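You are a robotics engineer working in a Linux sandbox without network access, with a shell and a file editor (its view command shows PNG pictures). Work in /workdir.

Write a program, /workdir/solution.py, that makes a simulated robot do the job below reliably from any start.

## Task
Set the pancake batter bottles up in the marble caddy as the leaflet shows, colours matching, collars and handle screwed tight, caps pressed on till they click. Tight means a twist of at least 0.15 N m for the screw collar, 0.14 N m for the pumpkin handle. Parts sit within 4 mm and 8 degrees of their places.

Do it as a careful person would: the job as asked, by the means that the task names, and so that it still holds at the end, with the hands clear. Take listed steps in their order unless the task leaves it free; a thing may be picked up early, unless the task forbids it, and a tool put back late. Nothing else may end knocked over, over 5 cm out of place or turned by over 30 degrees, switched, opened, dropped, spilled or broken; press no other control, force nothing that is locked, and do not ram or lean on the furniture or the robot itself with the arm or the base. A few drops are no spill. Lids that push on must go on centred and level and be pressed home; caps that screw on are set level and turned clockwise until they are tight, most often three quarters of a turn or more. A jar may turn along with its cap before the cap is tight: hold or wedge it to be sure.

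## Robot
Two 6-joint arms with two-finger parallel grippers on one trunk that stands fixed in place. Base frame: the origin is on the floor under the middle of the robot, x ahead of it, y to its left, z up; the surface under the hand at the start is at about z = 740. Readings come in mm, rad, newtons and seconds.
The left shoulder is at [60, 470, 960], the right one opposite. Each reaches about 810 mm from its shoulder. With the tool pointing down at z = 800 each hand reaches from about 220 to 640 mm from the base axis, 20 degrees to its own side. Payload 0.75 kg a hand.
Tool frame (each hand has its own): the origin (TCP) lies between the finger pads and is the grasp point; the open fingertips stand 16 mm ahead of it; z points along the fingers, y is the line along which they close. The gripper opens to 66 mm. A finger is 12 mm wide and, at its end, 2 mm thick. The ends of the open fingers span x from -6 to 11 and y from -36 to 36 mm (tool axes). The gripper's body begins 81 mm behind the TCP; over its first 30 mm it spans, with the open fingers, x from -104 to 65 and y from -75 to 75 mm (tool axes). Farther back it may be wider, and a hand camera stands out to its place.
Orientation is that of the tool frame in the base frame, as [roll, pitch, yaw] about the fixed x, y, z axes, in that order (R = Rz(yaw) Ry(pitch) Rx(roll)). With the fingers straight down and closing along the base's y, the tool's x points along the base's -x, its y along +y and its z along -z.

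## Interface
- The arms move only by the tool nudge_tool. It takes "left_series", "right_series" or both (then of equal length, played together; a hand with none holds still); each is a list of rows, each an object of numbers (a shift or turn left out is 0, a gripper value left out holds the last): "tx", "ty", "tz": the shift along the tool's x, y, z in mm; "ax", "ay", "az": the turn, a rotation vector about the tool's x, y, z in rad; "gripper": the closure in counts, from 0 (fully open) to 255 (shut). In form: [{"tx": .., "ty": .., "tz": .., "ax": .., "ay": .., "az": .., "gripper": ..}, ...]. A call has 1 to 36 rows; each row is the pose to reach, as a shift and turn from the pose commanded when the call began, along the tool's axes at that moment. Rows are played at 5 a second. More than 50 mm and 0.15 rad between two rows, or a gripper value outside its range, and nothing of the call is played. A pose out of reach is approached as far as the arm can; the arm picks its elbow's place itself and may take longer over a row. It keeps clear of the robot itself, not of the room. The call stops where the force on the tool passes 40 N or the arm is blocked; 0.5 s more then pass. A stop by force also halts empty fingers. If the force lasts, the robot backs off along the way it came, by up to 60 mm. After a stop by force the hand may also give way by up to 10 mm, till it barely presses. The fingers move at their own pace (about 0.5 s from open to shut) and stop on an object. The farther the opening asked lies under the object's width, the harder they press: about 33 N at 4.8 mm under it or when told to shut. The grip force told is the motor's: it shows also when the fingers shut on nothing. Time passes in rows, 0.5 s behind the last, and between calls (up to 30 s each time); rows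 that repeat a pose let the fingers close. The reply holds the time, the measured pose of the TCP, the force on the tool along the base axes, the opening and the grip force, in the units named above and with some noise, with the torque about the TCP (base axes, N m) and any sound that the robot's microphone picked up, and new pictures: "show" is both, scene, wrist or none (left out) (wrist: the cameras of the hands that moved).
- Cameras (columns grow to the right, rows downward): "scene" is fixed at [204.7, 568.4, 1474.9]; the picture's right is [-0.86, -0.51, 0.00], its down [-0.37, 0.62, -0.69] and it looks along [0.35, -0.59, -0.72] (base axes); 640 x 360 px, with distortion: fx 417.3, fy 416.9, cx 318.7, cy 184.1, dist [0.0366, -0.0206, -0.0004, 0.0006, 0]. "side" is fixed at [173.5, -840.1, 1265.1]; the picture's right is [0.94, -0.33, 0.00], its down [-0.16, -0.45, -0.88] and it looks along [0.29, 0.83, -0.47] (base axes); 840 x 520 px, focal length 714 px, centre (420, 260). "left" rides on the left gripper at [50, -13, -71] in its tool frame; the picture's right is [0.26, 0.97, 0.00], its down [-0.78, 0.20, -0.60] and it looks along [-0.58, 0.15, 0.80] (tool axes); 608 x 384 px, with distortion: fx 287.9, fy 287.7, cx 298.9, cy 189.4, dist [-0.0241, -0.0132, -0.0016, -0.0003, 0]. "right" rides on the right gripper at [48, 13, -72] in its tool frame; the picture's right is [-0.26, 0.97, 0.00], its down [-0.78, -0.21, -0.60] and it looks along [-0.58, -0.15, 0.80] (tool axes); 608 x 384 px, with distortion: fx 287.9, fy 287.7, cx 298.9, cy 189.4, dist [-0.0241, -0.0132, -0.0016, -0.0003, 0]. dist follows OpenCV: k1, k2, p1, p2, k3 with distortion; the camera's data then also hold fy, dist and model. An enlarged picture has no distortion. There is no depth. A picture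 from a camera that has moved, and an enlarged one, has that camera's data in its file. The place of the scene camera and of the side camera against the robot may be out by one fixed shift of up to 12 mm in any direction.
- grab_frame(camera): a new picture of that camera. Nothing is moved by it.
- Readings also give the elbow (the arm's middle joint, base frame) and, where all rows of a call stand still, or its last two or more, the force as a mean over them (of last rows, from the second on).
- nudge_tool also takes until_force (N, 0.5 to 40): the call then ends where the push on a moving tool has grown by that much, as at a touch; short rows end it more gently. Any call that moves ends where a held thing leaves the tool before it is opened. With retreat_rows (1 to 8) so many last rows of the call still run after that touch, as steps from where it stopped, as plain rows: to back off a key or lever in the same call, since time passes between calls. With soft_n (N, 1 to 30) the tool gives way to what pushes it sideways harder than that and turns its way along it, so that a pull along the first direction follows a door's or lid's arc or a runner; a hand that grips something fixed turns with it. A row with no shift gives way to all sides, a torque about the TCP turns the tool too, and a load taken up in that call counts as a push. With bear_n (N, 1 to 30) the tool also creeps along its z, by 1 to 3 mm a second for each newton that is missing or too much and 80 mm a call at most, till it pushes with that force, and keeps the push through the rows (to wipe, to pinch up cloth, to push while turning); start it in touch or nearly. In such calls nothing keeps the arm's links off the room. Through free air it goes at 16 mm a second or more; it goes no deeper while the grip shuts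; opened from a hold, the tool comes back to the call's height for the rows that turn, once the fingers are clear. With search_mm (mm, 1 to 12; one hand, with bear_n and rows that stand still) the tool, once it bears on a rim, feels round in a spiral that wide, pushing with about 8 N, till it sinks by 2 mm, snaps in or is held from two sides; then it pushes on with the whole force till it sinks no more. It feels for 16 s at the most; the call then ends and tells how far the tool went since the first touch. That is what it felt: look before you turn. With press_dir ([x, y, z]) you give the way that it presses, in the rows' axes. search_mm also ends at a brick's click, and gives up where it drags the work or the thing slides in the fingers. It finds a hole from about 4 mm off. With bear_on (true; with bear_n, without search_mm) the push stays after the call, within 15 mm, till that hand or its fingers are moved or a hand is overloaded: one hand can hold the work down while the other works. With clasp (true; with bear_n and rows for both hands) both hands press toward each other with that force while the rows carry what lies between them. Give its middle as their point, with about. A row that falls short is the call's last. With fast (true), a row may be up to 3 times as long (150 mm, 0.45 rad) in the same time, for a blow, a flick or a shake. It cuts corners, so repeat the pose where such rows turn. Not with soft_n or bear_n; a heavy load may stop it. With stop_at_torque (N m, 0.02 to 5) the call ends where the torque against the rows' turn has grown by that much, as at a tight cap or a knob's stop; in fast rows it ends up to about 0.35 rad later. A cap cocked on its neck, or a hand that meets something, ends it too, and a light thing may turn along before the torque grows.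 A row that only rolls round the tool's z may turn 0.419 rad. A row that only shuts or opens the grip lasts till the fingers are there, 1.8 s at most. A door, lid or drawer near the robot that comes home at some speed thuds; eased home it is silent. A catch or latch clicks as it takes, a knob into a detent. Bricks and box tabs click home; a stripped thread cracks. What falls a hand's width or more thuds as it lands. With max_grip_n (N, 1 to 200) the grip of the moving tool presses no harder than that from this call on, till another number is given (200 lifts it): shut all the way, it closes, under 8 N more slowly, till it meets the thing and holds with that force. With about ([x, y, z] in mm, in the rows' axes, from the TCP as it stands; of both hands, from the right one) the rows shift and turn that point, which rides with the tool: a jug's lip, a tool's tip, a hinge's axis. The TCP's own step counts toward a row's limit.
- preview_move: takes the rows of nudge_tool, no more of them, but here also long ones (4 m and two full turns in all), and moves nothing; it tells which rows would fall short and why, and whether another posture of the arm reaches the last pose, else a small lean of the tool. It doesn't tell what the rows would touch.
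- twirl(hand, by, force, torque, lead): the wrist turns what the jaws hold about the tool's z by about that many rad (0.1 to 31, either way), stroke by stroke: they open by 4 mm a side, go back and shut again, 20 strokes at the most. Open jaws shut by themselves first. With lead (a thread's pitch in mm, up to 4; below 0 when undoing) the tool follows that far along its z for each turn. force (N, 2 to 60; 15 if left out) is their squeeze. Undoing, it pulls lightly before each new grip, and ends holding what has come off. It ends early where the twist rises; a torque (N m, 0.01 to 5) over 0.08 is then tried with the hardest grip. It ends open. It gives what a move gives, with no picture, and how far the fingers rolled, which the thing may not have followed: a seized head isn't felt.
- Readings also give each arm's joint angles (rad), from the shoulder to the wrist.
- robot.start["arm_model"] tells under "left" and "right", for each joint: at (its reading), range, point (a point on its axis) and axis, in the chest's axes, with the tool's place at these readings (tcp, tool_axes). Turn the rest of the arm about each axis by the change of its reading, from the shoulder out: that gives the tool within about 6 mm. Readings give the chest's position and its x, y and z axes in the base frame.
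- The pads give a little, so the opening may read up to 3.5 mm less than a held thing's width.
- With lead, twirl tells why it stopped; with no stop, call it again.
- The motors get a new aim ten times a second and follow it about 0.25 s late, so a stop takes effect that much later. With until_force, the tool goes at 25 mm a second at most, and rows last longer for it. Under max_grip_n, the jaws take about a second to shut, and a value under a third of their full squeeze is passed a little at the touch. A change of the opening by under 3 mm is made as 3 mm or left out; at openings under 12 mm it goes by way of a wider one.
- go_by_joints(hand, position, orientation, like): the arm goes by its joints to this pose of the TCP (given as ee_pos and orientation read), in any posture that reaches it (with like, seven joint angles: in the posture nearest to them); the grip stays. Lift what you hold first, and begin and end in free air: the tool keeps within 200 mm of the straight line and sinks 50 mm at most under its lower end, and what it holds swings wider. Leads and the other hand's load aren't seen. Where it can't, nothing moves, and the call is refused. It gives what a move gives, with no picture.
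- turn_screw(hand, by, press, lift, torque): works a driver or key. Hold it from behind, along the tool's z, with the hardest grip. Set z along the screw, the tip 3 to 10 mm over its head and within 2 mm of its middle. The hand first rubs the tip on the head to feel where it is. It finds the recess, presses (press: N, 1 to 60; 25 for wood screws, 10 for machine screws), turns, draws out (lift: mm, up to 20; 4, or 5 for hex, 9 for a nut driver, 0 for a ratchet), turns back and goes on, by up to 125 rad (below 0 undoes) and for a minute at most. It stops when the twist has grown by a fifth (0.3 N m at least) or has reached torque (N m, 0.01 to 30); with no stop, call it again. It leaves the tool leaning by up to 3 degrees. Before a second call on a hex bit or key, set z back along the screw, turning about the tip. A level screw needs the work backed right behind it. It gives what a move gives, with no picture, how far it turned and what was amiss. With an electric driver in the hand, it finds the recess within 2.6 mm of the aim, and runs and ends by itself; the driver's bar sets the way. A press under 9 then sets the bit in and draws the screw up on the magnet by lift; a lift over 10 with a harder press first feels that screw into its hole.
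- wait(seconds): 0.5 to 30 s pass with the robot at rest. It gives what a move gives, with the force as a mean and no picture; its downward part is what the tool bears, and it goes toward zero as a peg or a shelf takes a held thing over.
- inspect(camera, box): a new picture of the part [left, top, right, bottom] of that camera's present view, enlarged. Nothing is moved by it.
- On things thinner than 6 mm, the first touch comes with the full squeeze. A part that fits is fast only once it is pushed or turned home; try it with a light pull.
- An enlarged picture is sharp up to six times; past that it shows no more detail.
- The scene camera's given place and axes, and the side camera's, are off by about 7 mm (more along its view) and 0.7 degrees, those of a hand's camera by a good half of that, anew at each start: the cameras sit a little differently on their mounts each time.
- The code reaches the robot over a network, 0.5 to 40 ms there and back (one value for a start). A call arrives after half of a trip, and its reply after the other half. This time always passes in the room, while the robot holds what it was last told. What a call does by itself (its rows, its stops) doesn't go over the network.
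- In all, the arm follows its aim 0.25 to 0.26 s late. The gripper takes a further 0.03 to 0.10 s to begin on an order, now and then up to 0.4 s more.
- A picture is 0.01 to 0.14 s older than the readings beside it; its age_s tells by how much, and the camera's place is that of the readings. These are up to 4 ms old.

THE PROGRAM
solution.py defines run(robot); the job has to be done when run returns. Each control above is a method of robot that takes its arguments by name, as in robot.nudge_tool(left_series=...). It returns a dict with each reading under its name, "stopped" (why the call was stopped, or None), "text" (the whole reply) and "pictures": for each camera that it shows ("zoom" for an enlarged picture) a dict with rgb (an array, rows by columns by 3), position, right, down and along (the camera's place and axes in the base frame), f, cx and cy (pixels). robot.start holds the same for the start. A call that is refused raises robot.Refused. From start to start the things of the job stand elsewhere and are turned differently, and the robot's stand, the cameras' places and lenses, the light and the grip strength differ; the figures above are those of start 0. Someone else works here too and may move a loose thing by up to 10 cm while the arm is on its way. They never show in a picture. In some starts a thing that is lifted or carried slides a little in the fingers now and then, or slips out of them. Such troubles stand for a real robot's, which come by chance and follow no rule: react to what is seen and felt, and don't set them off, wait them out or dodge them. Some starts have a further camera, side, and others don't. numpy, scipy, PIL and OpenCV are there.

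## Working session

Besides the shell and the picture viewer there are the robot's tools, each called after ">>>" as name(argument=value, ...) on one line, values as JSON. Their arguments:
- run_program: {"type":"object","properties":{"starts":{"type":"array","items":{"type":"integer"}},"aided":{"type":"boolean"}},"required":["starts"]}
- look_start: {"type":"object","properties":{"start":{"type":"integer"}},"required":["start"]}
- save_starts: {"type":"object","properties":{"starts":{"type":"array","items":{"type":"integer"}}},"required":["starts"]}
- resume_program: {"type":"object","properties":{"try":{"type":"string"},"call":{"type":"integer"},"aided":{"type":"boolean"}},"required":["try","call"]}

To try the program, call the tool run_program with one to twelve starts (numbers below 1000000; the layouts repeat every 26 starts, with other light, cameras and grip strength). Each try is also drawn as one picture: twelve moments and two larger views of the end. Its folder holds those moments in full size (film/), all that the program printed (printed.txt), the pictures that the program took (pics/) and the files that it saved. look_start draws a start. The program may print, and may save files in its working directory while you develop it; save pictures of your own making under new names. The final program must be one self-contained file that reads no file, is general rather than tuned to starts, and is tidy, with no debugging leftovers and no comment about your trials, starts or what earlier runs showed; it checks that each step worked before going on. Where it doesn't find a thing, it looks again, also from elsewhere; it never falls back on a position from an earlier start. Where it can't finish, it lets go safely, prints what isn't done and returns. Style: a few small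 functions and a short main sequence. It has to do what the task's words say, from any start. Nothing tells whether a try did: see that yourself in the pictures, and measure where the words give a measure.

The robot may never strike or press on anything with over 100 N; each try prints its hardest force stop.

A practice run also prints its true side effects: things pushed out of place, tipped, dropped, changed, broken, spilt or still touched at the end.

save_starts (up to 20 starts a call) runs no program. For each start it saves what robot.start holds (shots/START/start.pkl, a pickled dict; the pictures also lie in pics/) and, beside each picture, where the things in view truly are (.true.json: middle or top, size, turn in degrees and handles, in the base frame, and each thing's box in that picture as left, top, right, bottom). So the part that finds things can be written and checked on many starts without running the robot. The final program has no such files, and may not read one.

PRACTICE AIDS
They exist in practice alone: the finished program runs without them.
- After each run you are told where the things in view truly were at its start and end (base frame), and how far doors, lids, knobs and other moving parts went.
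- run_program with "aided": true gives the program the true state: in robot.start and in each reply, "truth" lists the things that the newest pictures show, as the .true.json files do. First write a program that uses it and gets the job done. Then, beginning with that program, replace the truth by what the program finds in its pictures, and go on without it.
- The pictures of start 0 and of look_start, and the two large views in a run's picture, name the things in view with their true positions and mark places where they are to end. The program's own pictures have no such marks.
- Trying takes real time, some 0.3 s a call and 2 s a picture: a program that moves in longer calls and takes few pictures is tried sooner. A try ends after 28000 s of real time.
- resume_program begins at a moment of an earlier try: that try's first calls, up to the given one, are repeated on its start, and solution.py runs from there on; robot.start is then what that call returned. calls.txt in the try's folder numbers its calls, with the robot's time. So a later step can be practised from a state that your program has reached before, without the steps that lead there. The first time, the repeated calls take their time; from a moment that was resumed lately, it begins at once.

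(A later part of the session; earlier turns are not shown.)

View /workdir/tmp/end035.png

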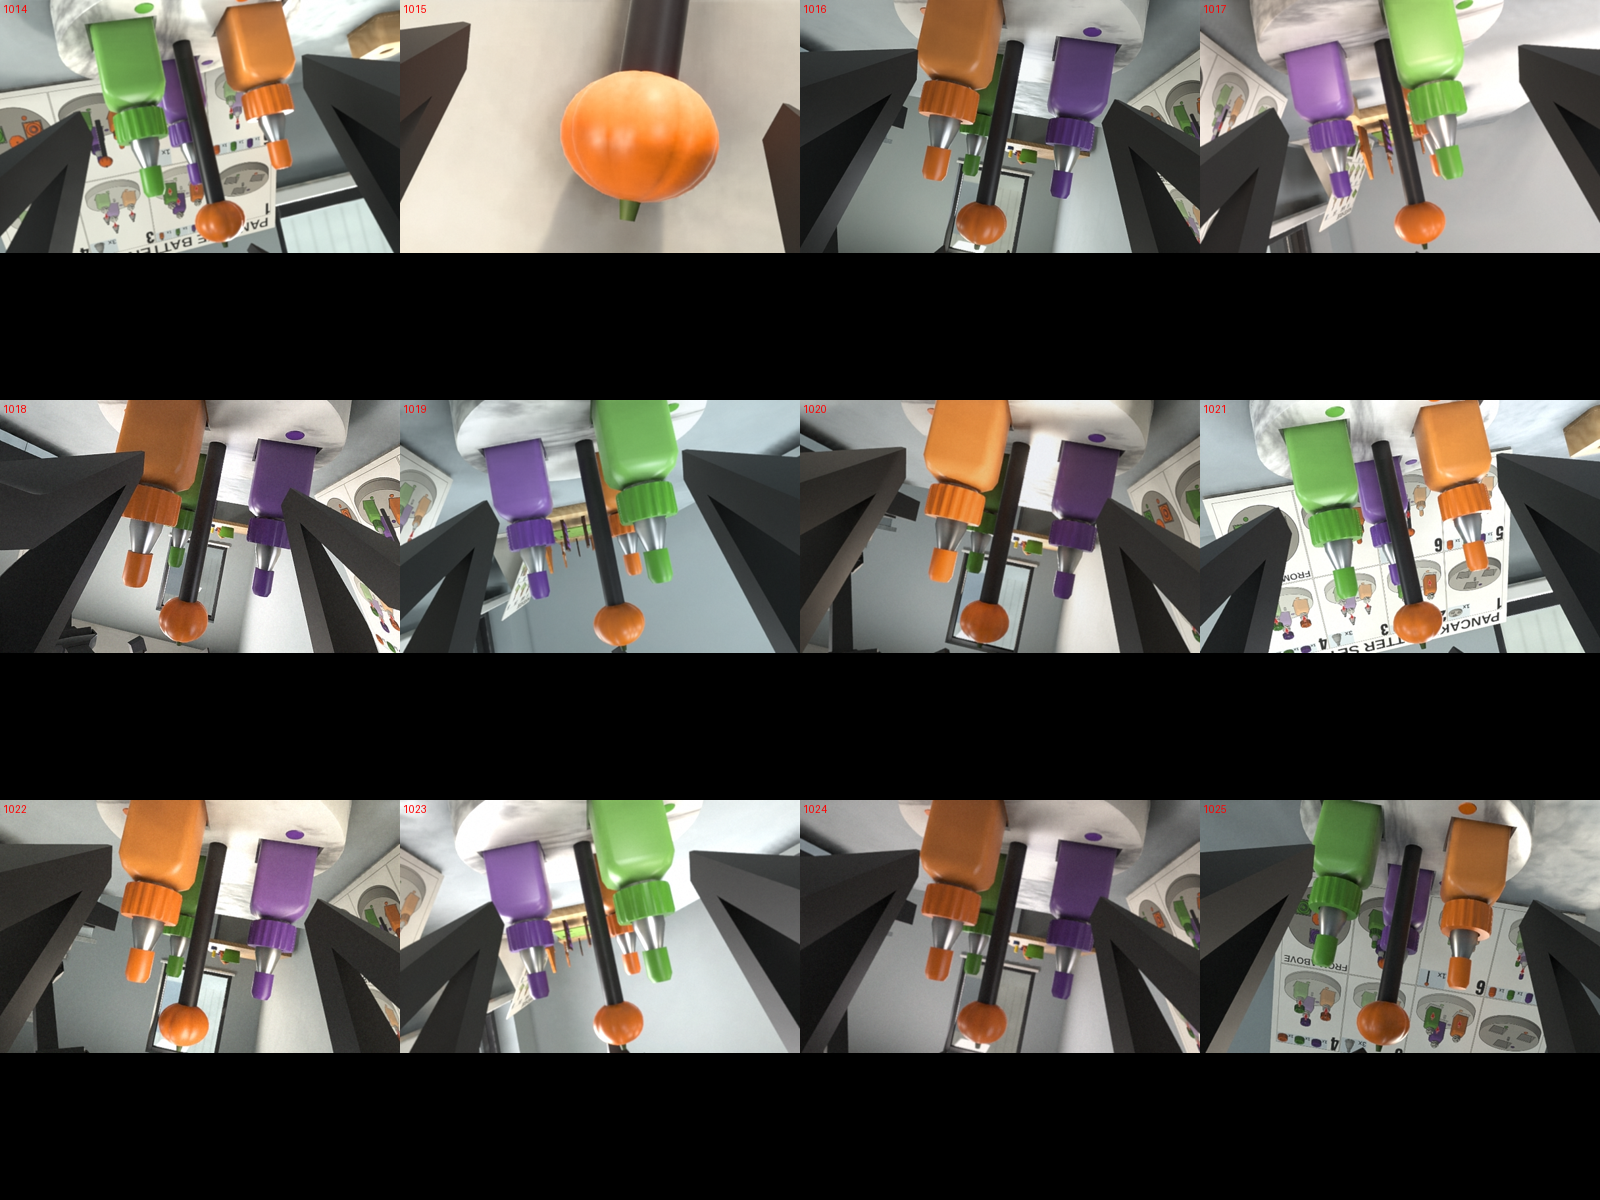

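```bash
cd /workdir && cat src/10_geom.py src/20_arm.py src/25_shapes.py
```

```text
"""Sets up the pancake batter set as its leaflet shows: bottles, nozzles, collars, caps, then the handle.

Both hand cameras first survey the table. Their pictures calibrate the arms, and each thing is found
by fitting its shape to them. One hand then brings each part to the caddy while the other hand's
camera watches. Collars and handle are turned till the wrist reads them tight, caps are pressed till
they click, and each part is measured at its place before the next is begun. After any trouble the
robot sets down what it holds, surveys the table again and repeats the step.

Lengths are in mm and angles in rad, in the base frame. Poses are 4 x 4 matrices.
"""
import functools
import itertools
import re
from collections import namedtuple

import cv2
import numpy as np
from scipy.ndimage import gaussian_filter, maximum_filter
from scipy.spatial import ConvexHull, cKDTree
from scipy.spatial.transform import Rotation

TABLE = 740.0
UP = np.array([0.0, 0.0, 1.0])
DEG = np.pi / 180


class Failed(Exception):
    """A step did not work."""


# ---------------------------------------------------------------- poses

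def dot(a, b):
    return sum(a[..., i] * b[..., i] for i in range(a.shape[-1]))


def unit(v):
    return v / np.sqrt(dot(v, v))[..., None]


def shift(x=0.0, y=0.0, z=0.0):
    pose = np.eye(4)
    pose[:3, 3] = x, y, z
    return pose


def turn(axis, angle):
    """Turn about the x, y or z axis (0, 1, 2); an array of angles gives an array of poses."""
    pose = np.tile(np.eye(4), np.shape(angle) + (1, 1))
    i, j = (axis + 1) % 3, (axis + 2) % 3
    pose[..., i, i] = pose[..., j, j] = np.cos(angle)
    pose[..., j, i], pose[..., i, j] = np.sin(angle), -np.sin(angle)
    return pose


def as_pose(step):
    """The pose made of a shift and a rotation vector."""
    pose = shift(*step[:3])
    pose[:3, :3] = Rotation.from_rotvec(step[3:]).as_matrix()
    return pose


def as_step(pose):
    return np.r_[pose[:3, 3], Rotation.from_matrix(pose[:3, :3]).as_rotvec()]


def carry(pose, points):
    return points @ np.swapaxes(pose[..., :3, :3], -1, -2) + pose[..., None, :3, 3]


def between(a, b, share):
    return a @ as_pose(as_step(np.linalg.inv(a) @ b) * share)


def pointing(heading, tilt):
    """Fingers down, leaning by tilt toward heading, closing level, the camera underneath."""
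    return turn(2, heading) @ turn(1, np.pi - tilt)


def about(point, pose):
    """The motion of a pose, taken about this point."""
    return shift(*point) @ pose @ shift(*-point)


def lean(pose):
    return np.arccos(np.clip(pose[2, 2], -1, 1))


def spin(pose):
    return np.arctan2(pose[1, 0] - pose[0, 1], pose[0, 0] + pose[1, 1])


# ---------------------------------------------------------------- arms

UPPER_ARM, FOREARM, HAND_LENGTH = np.array([60.0, 0.0, 300.0]), 300.0, 199.7
JOINT_LOW = np.array([-2.9, -1.6, 0.42, -2.8, 0.2, -2.8])
JOINT_HIGH = np.array([2.9, 1.19, 2.85, 2.8, 2.05, 2.8])
STIFFNESS = np.array([43.0, 265.0, 227.0, 10.4, 37.0, 10.4])
LEAD = np.array([0.9, 0.7, 0.8, 0.9, 0.9, 0.9])
WRIST = [3, 4, 5]
ROW_KEYS = ("tx", "ty", "tz", "ax", "ay", "az")
OPEN, BEND_PER_ROW = 66.0, 0.04


def links(shoulder, q):
    """Poses of the elbow, the wrist and the tool at the joint angles q."""
    q = np.moveaxis(q, -1, 0)
    elbow = shift(*shoulder) @ turn(2, q[0]) @ turn(1, q[1]) @ shift(*UPPER_ARM)
    wrist = elbow @ turn(1, q[2]) @ shift(z=FOREARM)
    return elbow, wrist, wrist @ turn(2, q[3]) @ turn(1, q[4]) @ turn(2, q[5]) @ shift(z=HAND_LENGTH)


def joints_for(shoulder, tool):
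    """Joint angles (elbow up, wrist bent down) of tool poses; NaN where out of reach."""
    reach = tool[..., :3, 3] - HAND_LENGTH * tool[..., :3, 2] - shoulder
    span, upper = np.linalg.norm(reach, axis=-1), np.linalg.norm(UPPER_ARM)
    waist, slope = np.arctan2(reach[..., 1], reach[..., 0]), np.arccos(reach[..., 2] / span)
    with np.errstate(invalid="ignore"):
        lift = slope - np.arccos((upper ** 2 + span ** 2 - FOREARM ** 2) / (2 * upper * span))
        fore = slope + np.arccos((FOREARM ** 2 + span ** 2 - upper ** 2) / (2 * FOREARM * span))
    lift = lift - np.arctan2(UPPER_ARM[0], UPPER_ARM[2])
    m = turn(1, -fore) @ turn(2, -waist) @ tool
    return np.stack([waist, lift, fore - lift, np.arctan2(m[..., 1, 2], m[..., 0, 2]),
                     np.arccos(np.clip(m[..., 2, 2], -1, 1)), np.arctan2(m[..., 2, 1], -m[..., 2, 0])], -1)


class Arm:
    """One arm. q holds the joint angles as read, aim the commanded ones, zero the encoders' errors."""

    def __init__(self, robot, name):
        self.robot, self.name, self.side = robot, name, 1 if name == "left" else -1
        self.shoulder = np.add(robot.start["chest position"], robot.start["arm_model"][name]["point"][1])
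        self.zero, self.mount, self.stand = np.zeros(6), np.eye(4), np.eye(4)
        self.held, self.grasp, self.clicked = None, None, False
        self.read(robot.start)
        self.aim = self.q - self.sag(self.q)
        self.eye = np.linalg.inv(self.forward(self.q)) @ camera_pose(robot.start["pictures"][name])

    def forward(self, q):
        return self.stand @ links(self.shoulder, q)[2]

    def solve(self, tool):
        """The readings at which the tool truly has this pose."""
        return joints_for(self.shoulder, np.linalg.inv(self.stand) @ tool) - self.zero

    @property
    def tool(self):
        return self.forward(self.q + self.zero)

    @property
    def tip(self):
        """The foot of what is held, else the TCP, in the tool's axes."""
        return self.grasp[:3, 3] if self.held else np.zeros(3)

    def read(self, reply):
        get = lambda key: np.array(reply[f"{self.name}_{key}"], float)
        told = shift(*get("ee_pos"))
        told[:3, :3] = Rotation.from_euler("xyz", get("orientation")).as_matrix()
        coarse = np.delete(get("joint angles"), 2) * [-self.side, 1, 1, -self.side, 1, -self.side]
        step = np.r_[as_step(np.linalg.inv(self.forward(coarse)) @ self.stand @ told), np.zeros(6)]
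        weight = 1 / np.repeat([0.1, 0.001, 0.003], [3, 3, 6])
        self.q = coarse + np.linalg.lstsq(np.r_[self.jacobian(coarse), np.eye(6)] * weight[:, None], step * weight)[0]
        self.force, self.torque = get("force"), get("ft_torque")
        self.width, self.squeeze = float(get("grip_width")), float(get("finger_force"))

    def jacobian(self, q):
        """The tool's motion, in its own axes, for a turn of each joint."""
        moved = np.linalg.inv(self.forward(q)) @ self.forward(q + 1e-5 * np.eye(6))
        return np.array([as_step(m) for m in moved]).T / 1e-5

    def sag(self, q):
        """How far the joints hang off their aim under the arm's weight."""
        elbow, wrist, tool = (np.hypot(*(link[:2, 3] - self.shoulder[:2])) for link in links(self.shoulder, q))
        return np.array([0, 2.6e-5 * (elbow + wrist) + 1.0e-5 * tool, 0.007, 0, 0.004, 0])

    def slack(self, q):
        """How far the joints trail their aim by friction."""
        return np.array([0.004, 0.55 * self.sag(q)[1], 0.008, 0.003, 0.003, 0.005])

    def aims(self, path):
        """The aims that lead the joints along the path in spite of sag and friction."""
        at, lead, aims = self.q, np.zeros(6), []
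        for q in path:
            moves = np.abs(q - at) > 0.001
            at, lead = np.where(moves, q, at), np.where(moves, np.sign(q - at), lead)
            aims.append(q - self.sag(q) + LEAD * lead * self.slack(q))
        return aims

    def rows(self, aims, width=None):
        back = np.linalg.inv(self.forward(self.aim))
        grip = {} if width is None else {"gripper": round(255 * (1 - width / OPEN))}
        return [dict(zip(ROW_KEYS, as_step(back @ self.forward(aim)).tolist()), **grip) for aim in aims]

    def rest_aim(self, travel):
        """After a free move, the readings tell where the aim must lie."""
        centre, slack = self.q - self.sag(self.q), self.slack(self.q)
        lead = np.clip(self.aim - centre, -1.3 * slack, 1.3 * slack)
        self.aim = centre + np.where(np.abs(travel) > 0.01, (lead + np.sign(travel) * slack) / 2, lead)

    def play(self, aims, width=None, **options):
        """Plays the aims as rows, and tells whether a twist stopped them."""
        for i in range(0, len(aims), 36):
            reply = self.robot.nudge_tool(**{self.name + "_series": self.rows(aims[i:i + 36], width)}, **options)
            self.read(reply)
            self.clicked |= bool(re.search("heard.*(snap|click)", reply["text"]))
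            self.aim = self.q - self.sag(self.q) if reply["stopped"] else aims[i:i + 36][-1]
            if reply["stopped"]:
                if "stop_at_torque" in options and re.search("torque|twist|N m", reply["stopped"]):
                    return True
                raise Failed(f"the {self.name} arm was stopped: {reply['stopped']}")
        return False

    def sweep(self, start, goal, mm=40, rad=0.12):
        """Joint angles on the straight way from start to goal, a row apart."""
        fine = self.forward(np.linspace(start, goal, 9))
        steps = np.array([as_step(s) for s in np.linalg.inv(fine[:-1]) @ fine[1:]])
        count = 8 * max(np.linalg.norm(steps[:, :3], axis=1).max() / mm, np.linalg.norm(steps[:, 3:], axis=1).max() / rad,
                        np.abs(goal - start).max() / 1.6)
        return list(np.linspace(start, goal, int(count) + 2)[1:])

    def line(self, start, goal, mm=20):
        """Joint angles that take the tool along a straight line, a row apart."""
        step = as_step(np.linalg.inv(start) @ goal)
        count = int(max(np.linalg.norm(step[:3]) / mm, np.linalg.norm(step[3:]) / 0.1)) + 1
        return self.through([between(start, goal, (i + 1) / count) for i in range(count)])

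    def through(self, tools):
        path = self.solve(np.array(tools))
        if np.isnan(path).any():
            raise Failed(f"out of the {self.name} arm's reach")
        return list(path)

    def slowly(self, path):
        """The path with more rows where the elbow bends fast, since it would lag there and throw the hand off its way."""
        legs = zip([self.q, *path], path)
        return [q for a, b in legs for q in np.linspace(a, b, 2 + int(abs(b[2] - a[2]) / BEND_PER_ROW))[1:]]

    def miss(self, goal):
        """The way from the tip to where it is with the tool at the goal."""
        return (goal - self.tool)[:3] @ np.r_[self.tip, 1]

    def slopes(self):
        """How the tip shifts and turns with each joint."""
        jacobian = self.jacobian(self.q + self.zero)
        return self.tool[:3, :3] @ (jacobian[:3] + np.cross(jacobian[3:].T, self.tip).T), jacobian[3:]

    def shifted(self, move, joints):
        """The turn of these joints alone that shifts the tip by move (x, y and perhaps z) and turns the tool least."""
        step, (shifts, turns) = np.zeros(6), self.slopes()
        step[joints] = np.linalg.lstsq(np.r_[shifts[:len(move)], 5 * turns][:, joints], np.r_[move, 0, 0, 0])[0]
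        return step

    def follow(self, path, width=None):
        """Moves through free air, with the fingers first set to the width if one is given."""
        before = path[-2] if len(path) > 1 else self.q
        self.play([self.aim] * (width is not None) + self.aims(path + path[-1:]), width)
        self.rest_aim(path[-1] - before)

    def move(self, goal, width=None, mm=20):
        self.follow(self.line(self.tool, goal, mm), width)

    def settle(self, goal, across=0.5, height=2.0):
        """Brings the tip to where it is with the tool at the goal; the wrist, which sticks least, does the last of it."""
        for tries_left in range(10, 0, -1):
            miss, twist = self.miss(goal), np.linalg.norm(as_step(np.linalg.inv(self.tool) @ goal)[3:])
            if tries_left > 3 and (np.hypot(*miss[:2]) > 3 or abs(miss[2]) > height or twist > 1.3 * DEG):
                self.move(goal, mm=10)
                if np.linalg.norm(self.force) > 20:
                    raise Failed(f"the {self.name} hand has met something")
            elif np.hypot(*miss[:2]) > across:
                self.follow([self.q + self.shifted(miss[:2], WRIST)])
            else:
                return

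    def strain(self, q, force):
        """How far the aim has to lie beyond q for the tool to push down with this force."""
        torque = -force * (self.forward(q)[:3, :3] @ self.jacobian(q)[:3])[2] / 1000
        return torque / STIFFNESS

    def relax(self):
        """Takes the strain off the arm."""
        self.play(list(np.linspace(self.aim, self.q - self.sag(self.q), 3)[1:]))

    def grip(self, width, force=200):
        self.play([self.aim], width, max_grip_n=force)


# ---------------------------------------------------------------- shapes

TONES = {"purple": (0.3, -1.0, 0.7), "green": (-0.4, 1.0, -0.6), "orange": (0.8, -0.3, -0.5), "dark": (-0.3, -0.3, -0.3)}
COLOURS = ("purple", "green", "orange")
POCKETS = {"purple": (58.0, 0.0), "green": (-29.0, -50.2), "orange": (-29.0, 50.2)}
DOTS = {"purple": (58.5, 36.8), "green": (-64.6, -35.1), "orange": (-64.6, 35.1)}

# grip: the height on its axis at which a part is gripped; width: its width there; opening: that of the fingers round it;
# past: how far the fingertips reach past its axis; under: how far below the TCP the fingers take it;
# skew: how far the line of closing is turned toward its axis; flats: whether it is gripped by flat sides.
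# Heights of its foot in the caddy: home in the end, loose when just set on, lip where it can catch, over all beneath it.
# rests: the leans, in degrees, at which it can come to rest on the table.
Part = namedtuple("Part", "grip width opening past home loose lip over rests under skew flats worth",
                  defaults=[2.0, 0.0, False, 0.9])
PARTS = {"bottle": Part(98.0, 27.0, 47.0, 9.0, 8.0, 8.0, 35.0, 36.0, (0, 90)),
         "nozzle": Part(34.5, 8.0, 28.0, 5.0, 110.0, 110.0, 118.0, 118.0, (0, 104), 4.0),
         "collar": Part(15.0, 38.0, 52.0, 7.0, 96.0, 103.0, 112.0, 148.0, (0, 90, 180)),
         "cap": Part(13.0, 16.0, 36.0, 6.5, 136.3, 137.3, 148.0, 148.0, (0, 90, 180)),
         "handle": Part(152.5, 41.0, 54.0, 8.0, 36.0, 40.5, 50.0, 50.0, (85, 95)),
         "caddy": Part(*np.zeros(8), (0,)), "block": Part(*np.zeros(8), (0,))}

# Other ways to grip a part, for moving it to where it is better gripped. Those of low worth are a last resort.
SPARE_GRIPS = {
    "bottle": [dict(grip=grip, width=44.0, opening=54.0, past=4.0, flats=True, worth=0.3) for grip in (62, 42, 20)],
    "nozzle": [dict(grip=11.0, width=22.0, opening=36.0, under=2.0),
               *(dict(grip=19.0, width=39.0, opening=50.0, past=3.0, under=2.0, skew=skew * DEG, worth=0.1) for skew in (-76, 76))],
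    "collar": [dict(grip=10.0, past=4.0), dict(grip=10.0, width=20.0, opening=42.0, past=4.0, skew=90 * DEG, worth=0.1)],
    "cap": [dict(grip=10.5, past=3.5), dict(grip=10.5, width=21.0, opening=38.0, past=3.5, skew=90 * DEG, worth=0.1)],
    "handle": [*(dict(grip=grip, width=16.0, opening=30.0, past=3 + grip / 40) for grip in range(115, 30, -15)),
               *(dict(width=39.5, opening=52.0, past=6.0, skew=skew * DEG) for skew in (-35, 35))]}


class Piece:
    """A convex piece of a thing; a flat one is a mark on it. tone names its colour, if it has a telling one."""

    def __init__(self, points, tone=None):
        self.points, self.tone = np.array(points, float), tone
        self.middle = self.points.mean(0)
        self.radius = np.linalg.norm(self.points - self.middle, axis=1).max()
        self.flat = np.ptp(self.points[:, 2]) < 0.01
        self.planes = None if self.flat else np.unique(ConvexHull(self.points).equations.round(4), axis=0)

    def hides(self, eye, points, margin):
        """Which of the points lie behind this piece, grown by the margin; all in its own axes."""
        start = self.planes @ np.r_[eye, 1] - margin
        slope = self.planes[:, :3] @ (points - eye).T + 1e-9
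        reach = -start[:, None] / slope
        return np.where(slope < 0, reach, 0).max(0) < np.where(slope > 0, reach, 1).min(0).clip(None, 1)


def turned(*profile, at=(0.0, 0.0), sides=40):
    """Points of a turned piece from its (radius, height) pairs."""
    angle = np.arange(sides) * 2 * np.pi / sides
    return np.concatenate([np.c_[at[0] + r * np.cos(angle), at[1] + r * np.sin(angle), np.full(sides, z)] for r, z in profile])


def square(half, corner, z, at=(0.0, 0.0)):
    points = turned((corner, z), sides=20) @ turn(2, np.pi / 20)[:3, :3]
    points[:, :2] += np.sign(points[:, :2]) * (half - corner) + at
    return points


def pieces_of(kind, colour):
    if kind == "bottle":
        return [Piece(np.r_[square(21, 5, 0), square(22, 6, 2), square(22, 6, 74), turned((14, 86))], colour),
                Piece(turned((13.5, 86), (13.5, 102))), Piece(turned((8.2, 102), (8.2, 108), (6.2, 110)))]
    if kind == "nozzle":
        return [Piece(turned((10.5, 2), (10.5, 11), (6, 26))), Piece(turned((13, 0), (13, 2))),
                Piece(turned((4, 26), (4, 37), (3, 38)))]
    if kind == "collar":
        return [Piece(turned((19, 0), (19, 18), (18, 20)), colour), Piece(turned((11.2, 20))), Piece(turned((14.5, 0)))]
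    if kind == "cap":
        return [Piece(turned((8, 0), (8, 17), (6, 21)), colour), Piece(turned((4.7, 0)), "dark")]
    if kind == "handle":
        bulge = [(20.7 * np.cos(a), 152.5 + 17.7 * np.sin(a)) for a in np.linspace(-1.25, 1.25, 9)]
        return [Piece(turned(*bulge), "orange"), Piece(turned(*((8, z) for z in range(0, 137, 34))), "dark")]
    if kind == "block":
        return [Piece(np.r_[square(32, 5, 0), square(32, 5, 40)], "orange"), Piece(turned((8.5, 40)), "dark")]
    return [Piece(turned((99.6, 0), (99.6, 35), sides=90)), Piece(turned((3.9, 35), (3.9, 48.5), (2.7, 50))),
            *(Piece(square(22.5, 0.1, 33.8, at), "dark") for at in POCKETS.values()),
            *(Piece(turned((6, 35.5), at=at), colour) for colour, at in DOTS.items())]


class Thing:
    """A thing of the set. Its z is its own axis, from the middle of its foot. seat is its pose in the caddy, once there."""

    def __init__(self, kind, colour=None, pose=None):
        self.kind, self.colour, self.pose, self.seat = kind, colour, pose, None
        self.part, self.pieces = PARTS[kind], pieces_of(kind, colour)
        self.score, self.missed_at, self.failed_grasps = 0.0, np.zeros(3), []

    @property
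    def points(self):
        return np.concatenate([piece.points for piece in self.pieces])

    @property
    def pivot(self):
        return self.pose[:3, 3] + self.part.grip * self.pose[:3, 2]

    def step(self, step):
        """Shifts the thing, and turns it about the point where it is gripped."""
        self.pose = about(self.pivot, as_pose(step)) @ self.pose

    def come_to_rest(self):
        """Lets the thing sink onto the table, at the nearest lean at which it rests."""
        tipping = min((rest * DEG - lean(self.pose) for rest in self.part.rests), key=abs)
        pose = about(self.pose[:3, 3], as_pose(np.r_[0, 0, 0, tipping * unit(np.cross(UP, self.pose[:3, 2]) + 1e-9)])) @ self.pose
        self.pose = shift(z=TABLE - carry(pose, self.points)[:, 2].min()) @ pose

    def __str__(self):
        return f"{self.colour or ''} {self.kind}".strip()


def joined(first, *rest):
    """One thing made of several that stand on each other."""
    whole = Thing(first.kind, first.colour, first.pose)
    whole.pieces += [Piece(carry(np.linalg.inv(first.pose) @ t.pose, p.points), p.tone) for t in rest for p in t.pieces]
    return whole


def solids_of(things):
    return [(piece, thing.pose) for thing in things for piece in thing.pieces if not piece.flat]


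def columns(things):
    """Things as upright columns (x, y, radius, top) that hold them."""
    found = []
    for thing in things:
        for piece, pose in solids_of([thing]):
            low, high, points = piece.points.min(0), piece.points.max(0), carry(pose, piece.points)
            counts = (5, 5, 1) if thing.kind == "block" else (1, 1, 1 + int((high - low)[2] * np.sin(lean(pose)) / 15))
            middles = carry(pose, low + (high - low) * (np.array(list(np.ndindex(counts))) + 0.5) / counts)
            radius = np.linalg.norm(points[:, None, :2] - middles[:, :2], axis=2).min(1).max()
            found += [(*middle[:2], radius, points[:, 2].max()) for middle in middles]
    return np.reshape(found, (-1, 4))


def clearance(points, blocks):
    """The least gap between each set of points and the columns."""
    gap = np.full(points.shape[:-2], 100.0)
    low, high = points.min(-2), points.max(-2)
    for x, y, radius, top in blocks:
        near = (np.maximum(low[..., :2] - (x, y), (x, y) - high[..., :2]).max(-1) < radius + 40) & (low[..., 2] < top + 40)
        if near.any():
            some = points[near]
            own = np.maximum(np.hypot(some[..., 0] - x, some[..., 1] - y) - radius, some[..., 2] - top)
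            gap[near] = np.minimum(gap[near], own.min(-1))
    return gap


FINGER = Piece([(-3, 0, 16), (9, 0, 16), (-3, 2, 16), (9, 2, 16), (31, 0, -50), (31, 22, -50), (-25, 0, -50), (-25, 22, -50)])


def fingers(tool, width):
    return [(FINGER, tool @ np.diag([1, side, 1, 1]) @ shift(y=width / 2)) for side in (1, -1)]
```

```bash
cd /workdir && cat src/60_plan.py src/70_cell.py src/90_main.py
```

```text
# ---------------------------------------------------------------- planning

HEADINGS = np.arange(0, 360, 5) * DEG
SLANTS = np.arange(-120, 151, 5) * DEG
HOVER, STEADY_BEND = 45.0, 0.58
TRUNK = np.array([(118.0, y, 70.0, 848.0) for y in range(-640, 641, 40)])

Transfer = namedtuple("Transfer", "merit ease arm slant heading end_heading")


def grasp(part, heading, slant):
    """The tool's pose in the axes of a part that it grips."""
    return shift(z=part.grip) @ turn(2, heading) @ turn(0, part.skew) @ pointing(0, slant) @ shift(x=-part.under, z=part.past - 16)


def hand_points(arm, width):
    """Points on the outside of a hand, in the tool's axes."""
    finger = [(x, width / 2 + y, 16 - 66 * t) for t in np.linspace(0, 1, 7) for x, y in
              ((8 + 23 * t, 0), (8 + 23 * t, 2 + 20 * t), (-3 - 22 * t, 2 + 20 * t))]
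    finger += [(28, width / 2 + y, -68) for y in (0, 15, 30)]
    rail = [(x, y, z) for x, z in ((28, -81), (28, -103), (-28, -81)) for y in np.linspace(-75, 75, 11)]
    camera = [(x, y - 13 * arm.side, z) for x, z in ((40, -76), (54, -68), (63, -80), (52, -90)) for y in (-8, 0, 8)]
    body = [(x, y, z) for x, z in ((-65, -81), (-104, -81), (-104, -135), (35, -130), (35, -170)) for y in (-22, 0, 22)]
    return np.array(finger + [(x, -y, z) for x, y, z in finger] + rail + camera + body)


def arm_points(arm, q):
    """Points on the outside of the hand and the forearm at these joint angles."""
    _, wrist, tool = (arm.stand @ link for link in links(arm.shoulder, np.array(q) + arm.zero))
    forearm = turned(*((35, z) for z in np.arange(20, -FOREARM, -40)), sides=4)
    return np.concatenate([carry(tool, hand_points(arm, OPEN)), carry(wrist, forearm)], -2).reshape(-1, 3)


def freedom(arm, tools):
    """How far the joints are from their limits at these poses; below 0 where they can't be reached."""
    q = arm.solve(tools)
    return np.nan_to_num(np.minimum(q - JOINT_LOW, JOINT_HIGH - q).min(-1), nan=-1.0)


def ease(arm, tools, width, blocks, rise=HOVER):
    """How comfortably the hand gets down to these poses: 1 is plenty of room, below 0 it may touch something."""
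    room = np.minimum(freedom(arm, tools), freedom(arm, shift(z=rise) @ tools)) / 0.25
    able, hand = room > 0, hand_points(arm, width)
    points = carry(tools[able], hand)
    floor = np.where(hand[:, 2] > 0, 4 * (points[..., 2] - TABLE), points[..., 2] - TABLE)
    room[able] = np.minimum(room[able], (np.minimum(clearance(points, blocks), floor.min(-1)) - 4) / 12)
    return np.where(able, np.minimum(room, 1 + room / 20), -9)


def grasp_ease(arm, part, pose, blocks, rise, failed):
    """The ease of each grasp, by slant and heading, on the part at this pose; those like a failed one come last."""
    tools = pose @ grasp(part, HEADINGS, SLANTS[:, None])
    rises = tools[..., 2, :3].T
    askew = 2 * np.abs(rises[1]) if lean(pose) > 0.5 else np.max([8 * np.abs(rises[1]), 2 * rises[0], 3 * rises[2] + 2.4], 0)
    table = np.minimum(ease(arm, tools, part.opening, blocks, rise), 1.2 - askew.T)
    table[:, part.flats & (np.abs(np.sin(2 * HEADINGS)) > 0.01)] = -9
    for tool in failed:
        table = np.where(np.linalg.norm((tools - tool) * (1, 1, 1, 0.01), axis=(2, 3)) < 0.5, table.clip(None, 0.16), table)
    return table


def carry_ease(arm, tools, blocks):
    """The ease of these poses for the hand with what it holds."""
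    room = clearance(carry(tools @ arm.grasp, arm.held.points[::5]), blocks) / 30
    return np.minimum(ease(arm, tools, arm.held.part.opening, blocks), room)


def best_transfer(thing, starts, ends):
    """The arm and grasp that serve best at both ends; starts and ends hold each arm's grasp_ease."""
    found, headings = [], HEADINGS.reshape(4 if thing.kind == "bottle" else len(HEADINGS), -1)
    for arm in starts:
        start, end = (table[arm].reshape(len(SLANTS), *headings.shape) for table in (starts, ends))
        both = np.minimum(start.max(1), end.max(1))
        merit = 0.8 * both + 0.1 * (start.max(1) + end.max(1)) - 0.3 * np.abs(SLANTS[:, None] - 0.3) * (lean(thing.pose) < 0.5)
        i, j = np.unravel_index(merit.argmax(), both.shape)
        found.append(Transfer(merit[i, j], both[i, j], arm, SLANTS[i], *(headings[t[i, :, j].argmax(), j] for t in (start, end))))
    return max(found, key=lambda way: way.merit)


def steady(arm, part, pose, table):
    """The grasp_ease, with grasps at nearly full stretch put last: there the hand doesn't keep its height."""
    bend = arm.solve(pose @ grasp(part, HEADINGS, SLANTS[:, None]))[..., 2]
    return np.where(bend > STEADY_BEND, table, table.clip(None, 0.01))


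def best_stroke(part, pose, tables):
    """The arm and slant with the widest free swing round a part, the heading at which a clockwise stroke begins, and its swing."""
    found, tables = [], {arm: steady(arm, part, pose, table) for arm, table in tables.items()}
    for (arm, table), steps in itertools.product(tables.items(), range(2, 15)):
        least = np.min([np.roll(table, -i, axis=1) for i in range(steps + 1)], axis=0)
        score = np.minimum(least, 0.05) * 40 + np.minimum(least, 0.7) + 0.7 * np.log(steps) - 0.3 * np.abs(SLANTS[:, None])
        i, j = np.unravel_index(score.argmax(), score.shape)
        found.append((score[i, j], least[i, j], arm, SLANTS[i], HEADINGS[j] + HEADINGS[steps], HEADINGS[steps]))
    _, least, *stroke = max(found, key=lambda each: each[0])
    if least < 0:
        raise Failed("no room to turn it")
    return stroke


def raised(arm, tool, height):
    """Joint angles for the pose lifted to this height, drawn in and turned where the arm could not reach it."""
    tool = shift(z=max(height - tool[2, 3], 0)) @ tool
    wrist = tool[:3, 3] - HAND_LENGTH * tool[:3, 2] - arm.shoulder
    excess = 1 - np.sqrt(595 ** 2 - wrist[2] ** 2) / np.hypot(*wrist[:2])
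    return np.clip(arm.solve(shift(*(-max(excess, 0) * wrist[:2])) @ tool), JOINT_LOW - 0.1, JOINT_HIGH + 0.1)


def route(arm, goal, blocks):
    """Joint angles that take the hand, and what it holds, to the goal over whatever stands between."""
    points, droop = hand_points(arm, arm.width if arm.held else OPEN), 0
    if arm.held:
        load = carry(arm.grasp, arm.held.points[::5])
        points, droop = np.r_[points, load], np.r_[0 * points[:, 0], 0.2 * np.linalg.norm(load, axis=1) * (arm.held.kind == "handle")]
    start, best = arm.tool, (0, None, None)
    for height in np.arange(min(start[2, 3], goal[2, 3]), 1160, 15):
        first, last = raised(arm, start, height), raised(arm, goal, height)
        swept = carry(arm.forward(np.linspace(first, last, 30) + arm.zero), points)
        swept[..., 2] -= droop
        gap = min(swept[..., 2].min() - TABLE, clearance(swept, blocks).min())
        if gap > best[0] + 1:
            best = gap, first, last
        if best[0] > 22:
            break
    _, first, last = best
    if first is None:
        raise Failed(f"no way there for the {arm.name} arm")
    return arm.line(start, arm.forward(first + arm.zero)) + arm.sweep(first, last) + arm.line(arm.forward(last + arm.zero), goal)


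# ---------------------------------------------------------------- the work cell

# Survey poses of the left hand, mirrored for the right: x, y, z, then heading inward, tilt and roll in degrees.
SURVEY = [(270, 170, 1020, 25, -10, 0), (380, 140, 1000, 0, 5, 0), (440, 160, 930, 12, 35, 0), (480, 135, 920, 68, 38, 0),
          (490, 230, 960, 45, 15, 25), (560, 330, 960, 25, 15, -20), (600, 400, 915, 15, 5, 0), (560, 420, 970, -15, 10, 0),
          (420, 400, 940, 50, 30, 0), (290, 420, 1020, 5, -5, 0), (250, 300, 1000, 70, 0, 0), (300, 200, 925, 90, 0, 0),
          (290, 180, 925, -60, 0, 0), (350, 260, 930, 20, 15, -45), (330, 200, 1060, 40, 15, 30)]
SURVEY_SHIFTS = [(-20, 30, 10, -15, 0, 0), (0, 0, 0, 0, 0, 0), (20, 15, 20, 10, 5, 0)]
PARK = (330, 400, 1000, 20, 10, 0)


def station(arm, x, y, z, heading, tilt, roll):
    return shift(x, arm.side * y, z) @ pointing(-arm.side * heading * DEG, tilt * DEG) @ turn(2, arm.side * roll * DEG)


class Cell:
    """The robot, and what it knows of the table."""

    def __init__(self, robot):
        self.robot, self.arms = robot, [Arm(robot, "left"), Arm(robot, "right")]
        self.caddy, self.clutter, self.watcher, self.surveys = Thing("caddy"), np.zeros((0, 4)), None, 0
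        self.things = [self.caddy, *(Thing(kind, colour) for kind in ("bottle", "collar", "cap") for colour in COLOURS),
                       Thing("block"), Thing("handle"), *(Thing("nozzle") for _ in COLOURS)]

    def other(self, arm):
        return self.arms[arm is self.arms[0]]

    def besides(self, *things):
        return [thing for thing in self.things if thing not in things and thing.pose is not None]

    def blocks(self, *without):
        return np.r_[columns(self.besides(*without)), self.clutter, TRUNK]

    def seated(self):
        return [thing for thing in self.things if thing.seat is not None]

    def stack(self, pose):
        """The parts that are set up at this place of the caddy."""
        return [thing for thing in self.seated() if np.hypot(*(thing.pose - pose)[:2, 3]) < 15]

    def eases(self, thing, part, pose, rise=HOVER):
        """Each arm's grasp_ease, with the far end of a lying thing counted as in the way."""
        own = columns([Thing(thing.kind, thing.colour, pose)])
        far = np.linalg.norm(own[:, :2] - (pose @ shift(z=part.grip))[:2, 3], axis=1) > 45
        blocks = np.r_[self.blocks(thing, *self.stack(pose)), own[far]]
        return {arm: grasp_ease(arm, part, pose, blocks, rise, thing.failed_grasps) for arm in self.arms}

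    def go(self, arm, goal, width=None):
        """Moves through free air, well over the loose things too, as they may have been shifted."""
        loose = columns(self.besides(arm.held, self.caddy, *self.seated())) + (0, 0, 100, -10)
        arm.follow(route(arm, goal, np.r_[self.blocks(arm.held), loose]), width)

    def park(self, arm):
        if np.linalg.norm((arm.tool - station(arm, *PARK))[:3, 3]) > 30:
            self.go(arm, station(arm, *PARK), OPEN)

    def survey(self):
        """Moves both hands through the survey poses, a little elsewhere each time, and gives the pictures from each."""
        views, self.surveys = [], self.surveys + 1
        for place in np.add(SURVEY, SURVEY_SHIFTS[self.surveys % len(SURVEY_SHIFTS)]):
            while min(clearance(carry(station(arm, *place), hand_points(arm, OPEN)), self.blocks()) for arm in self.arms) < 30:
                place[2] += 10
            paths = [arm.sweep(arm.q, arm.solve(station(arm, *place))) for arm in self.arms]
            aims = [arm.aims(path + path[-1:] * (max(map(len, paths)) + 1 - len(path))) for arm, path in zip(self.arms, paths)]
            reply = self.robot.nudge_tool(**{arm.name + "_series": arm.rows(a) for arm, a in zip(self.arms, aims)}, show="wrist")
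            for arm, path, a in zip(self.arms, paths, aims):
                arm.aim, travel = a[-1], path[-1] - arm.q
                arm.read(reply)
                arm.rest_aim(travel)
            views += [View(arm, reply["pictures"][arm.name], self.arms) for arm in self.arms]
        return views

    def level(self, views):
        """Corrects the arms' stand so that the things stand on a level table."""
        upright = [thing for thing in self.besides() if lean(thing.pose) < 0.1]
        feet, weight = np.array([thing.pose[:3, 3] for thing in upright]), np.ones(len(upright))
        rows = np.c_[feet[:, :2], weight]
        for _ in range(5):
            a, b, c = np.linalg.lstsq(rows * weight[:, None], feet[:, 2] * weight)[0]
            weight = 1 / np.hypot(1, rows @ (a, b, c) - feet[:, 2])
        stand = shift(z=TABLE) @ as_pose(np.r_[0, 0, 0, -b, a, 0]) @ shift(z=-c)
        for arm in self.arms:
            arm.stand = stand
        for thing in self.besides():
            thing.pose = stand @ thing.pose
        for thing in upright:
            thing.pose = shift(*thing.pose[:2, 3], TABLE) @ turn(2, spin(thing.pose))
        for view in views:
            view.place()

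    def locate(self, views, thorough):
        """Finds the things whose place is not known; if thorough, it goes near the small ones to be sure."""
        for kind, group in itertools.groupby([t for t in self.things if t.pose is None], lambda thing: thing.kind):
            shares, closely = votes(views, self.besides()), thorough and kind in ("nozzle", "collar", "cap")
            for thing in group:
                for thing.score, thing.pose in candidates(thing, views, shares, self.besides(), 5 if thorough else 2)[:5]:
                    if thing.score > 0.2 and persist(self, lambda _: self.examine(thing)) if closely else thing.score > SURE_SCORE:
                        break
                else:
                    thing.score, thing.pose = 0.0, None

    def examine(self, thing):
        """Sees from close by, and from two sides, which way up a small thing has come to rest."""
        point, views = np.r_[carry(thing.pose, thing.pieces[0].middle[None])[0, :2], TABLE + 20], []
        arm, others = self.arms[int(point[1] < 0)], self.besides(thing)
        self.park(self.other(arm))
        for _ in range(2):
            self.watch(arm, point, [thing], views[-1].eye if views else point + UP)
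            views.append(self.close_up(arm, point + 5 * UP, 100))
        self.park(arm)
        _, thing.pose = max(try_spot(thing, point[:2], views, others, 10), key=lambda pair: pair[0])
        if fit(thing, views, resting_doubt(thing, 3, 1), others) < SURE_SCORE:
            raise Failed(f"the {thing} is not where it seemed to be")
        thing.come_to_rest()

    def get_to_know(self):
        """Calibrates the arms, and finds the set and all else on the table."""
        views = self.survey()
        sightings = Sightings(views)
        calibrate(self.arms, sightings)
        self.locate(views, False)
        self.level(views)
        self.clutter = clutter(votes(views, self.besides()), sightings.points(), self.besides())
        if any(thing.pose is None for thing in self.things if thing.kind != "block"):
            self.look_again()

    def look_again(self):
        """Looks over the table, and finds anew what is no longer at its place."""
        views = self.survey()
        for thing in self.besides(*self.seated()):
            near, missed = best_views(views, thing.pivot + 20 * UP, 12), (thing.pose[:3, 3] == thing.missed_at).all()
            score = fit(thing, near, resting_doubt(thing, 1.5, 0.5), self.besides(thing))
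            if missed or score < max(0.7 * thing.score, SURE_SCORE):
                thing.pose = None
        self.locate(views, True)
        if self.caddy.pose is not None:
            for thing in self.seated():
                thing.pose = self.caddy.pose @ thing.seat

    def close_up(self, arm, point, span):
        """An enlarged picture from the hand's camera, span high around the point."""
        reply, picture = self.robot.wait(seconds=0.5), self.robot.start["pictures"][arm.name]
        for each in self.arms:
            each.read(reply)
        size = np.array(picture["rgb"].shape[1::-1])
        seen = carry(np.linalg.inv(arm.tool @ arm.mount @ arm.eye), point[None])[0]
        half = size / 2 * np.clip(span * picture["f"] / seen[2] / size[1], 1 / 6, 1)
        middle = np.clip(seen[:2] / seen[2] * picture["f"] + [picture["cx"], picture["cy"]], half, size - half)
        zoom = self.robot.inspect(camera=arm.name, box=np.r_[middle - half, middle + half].round().astype(int).tolist())
        return View(arm, zoom["pictures"]["zoom"], self.arms)

    def watch(self, arm, point, subjects, across):
        """Brings the idle hand's camera to a clear view of the subjects at the point, across the view from another eye."""
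        self.watcher, worker = arm, self.other(arm)
        taken = cKDTree(np.concatenate([arm_points(worker, worker.q) + height * UP for height in (-40, 0, 35)]))
        gap = lambda q: taken.query(arm_points(arm, q))[0].min()
        heading, tilt, far = np.meshgrid(HEADINGS, np.arange(10, 60, 10) * DEG, (200, 250, 300))
        tools = pointing(heading.ravel(), tilt.ravel())
        ways = (tools @ arm.eye)[:, :3, :3] @ unit(np.array([0, -0.25, 1]))
        eyes = point - ways * far.ravel()[:, None]
        tools[:, :3, 3] += eyes - (tools @ arm.eye)[:, :3, 3]
        score = np.linalg.norm(np.cross(ways, unit(point - across)), axis=1) + 0.3 * np.hypot(*ways[:, :2].T) - far.ravel() / 1500
        score = np.where(ease(arm, tools, OPEN, self.blocks() + (0, 0, 10, 10), 0) > 0.4, score, -9)
        for lowest in (point, point - 35 * UP):
            score += 0.45 * np.tanh(clearance(np.linspace(lowest - 30 * ways, eyes, 30, axis=1), self.blocks(*subjects)) / 7)
        for tool in tools[np.argsort(-score)[:np.sum(score > -5)]]:
            if gap(arm.solve(tool)) > 50 and gap(arm.sweep(arm.solve(tool), arm.solve(station(arm, *PARK)))) > 45:
                for _ in range(2):
                    path = route(arm, tool, self.blocks())
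                    if gap(path) > min(45, gap(arm.q) - 5):
                        return arm.follow(path, OPEN)
                    self.park(arm)
        raise Failed("no place to watch from")


# ---------------------------------------------------------------- the job

STEPS = [*(("bottle", colour) for colour in COLOURS), *(("nozzle", colour) for colour in COLOURS),
         *(("collar", colour) for colour in COLOURS[::-1]), *(("cap", colour) for colour in COLOURS), ("handle", None)]


def set_up(cell, thing, colour):
    """Brings one part to the pocket of this colour, or to the middle, and fastens it."""
    for needed in (cell.caddy, thing):
        if needed.pose is None:
            raise Failed(f"the {needed} is not to be found")
    part = thing.part = PARTS[thing.kind]
    spot = POCKETS.get(colour, (0, 0))
    place = cell.caddy.pose @ shift(*spot, part.loose)
    if thing.seat is None:
        arm, place = fetch(cell, thing, place)
        if thing.kind == "handle":
            place = lead_in(cell, arm, place)
        seat(cell, arm, place)
        if thing.kind == "cap":
            press(arm)
        let_go(arm, thing)
        check(cell, arm, thing, place, part.home if thing.kind == "cap" else part.loose)
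        thing.seat = np.linalg.inv(cell.caddy.pose) @ thing.pose
    if thing.kind in ("collar", "handle"):
        arm = screw(cell, thing)
        watch(cell, arm, thing, place, arm)
        check(cell, arm, thing, place, part.home)
    thing.seat = shift(*spot, part.home)
    thing.pose = cell.caddy.pose @ thing.seat


def withdraw(cell):
    """Sets down what is still held, and parks the hands."""
    for arm in sorted(cell.arms, key=lambda arm: arm is not cell.watcher):
        if arm.held and holds(arm, arm.held):
            poses = (free_poses(cell, arm.held, landings(arm.held)[0])[:, None] @ turn(2, HEADINGS[::2])).reshape(-1, 4, 4)
            set_down(cell, arm, poses[carry_ease(arm, poses @ np.linalg.inv(arm.grasp), cell.blocks(arm.held)).argmax()])
        elif arm.held:
            arm.held.pose, arm.held = arm.tool @ arm.grasp, None
        arm.grip(OPEN)
        cell.park(arm)


def persist(cell, *steps):
    """Tries the steps in turn till one of them works, and tells whether one did."""
    for step in steps:
        try:
            step(cell)
            return True
        except Exception as trouble:
            print(f"Trouble: {trouble}.")
    return False


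def do_step(cell, kind, colour):
    fitting = [t for t in cell.things if t.kind == kind and t.colour in (colour, None) and t.seat is None]

    def attempt(cell):
        set_up(cell, max(fitting, key=lambda thing: thing.score), colour)

    def start_anew(cell):
        withdraw(cell)
        cell.look_again()
        attempt(cell)

    return persist(cell, attempt, *[start_anew] * 5)


def run(robot):
    cell, to_do = Cell(robot), list(STEPS)
    if persist(cell, *[Cell.get_to_know] * 3):
        while to_do and do_step(cell, *to_do[0]):
            del to_do[0]
    if not persist(cell, *[withdraw] * 3):
        for arm in cell.arms:
            arm.grip(OPEN)
        print("The hands are not clear.")
    for kind, colour in to_do:
        print(f"Not done: the {colour or 'pumpkin'} {kind}.")
```

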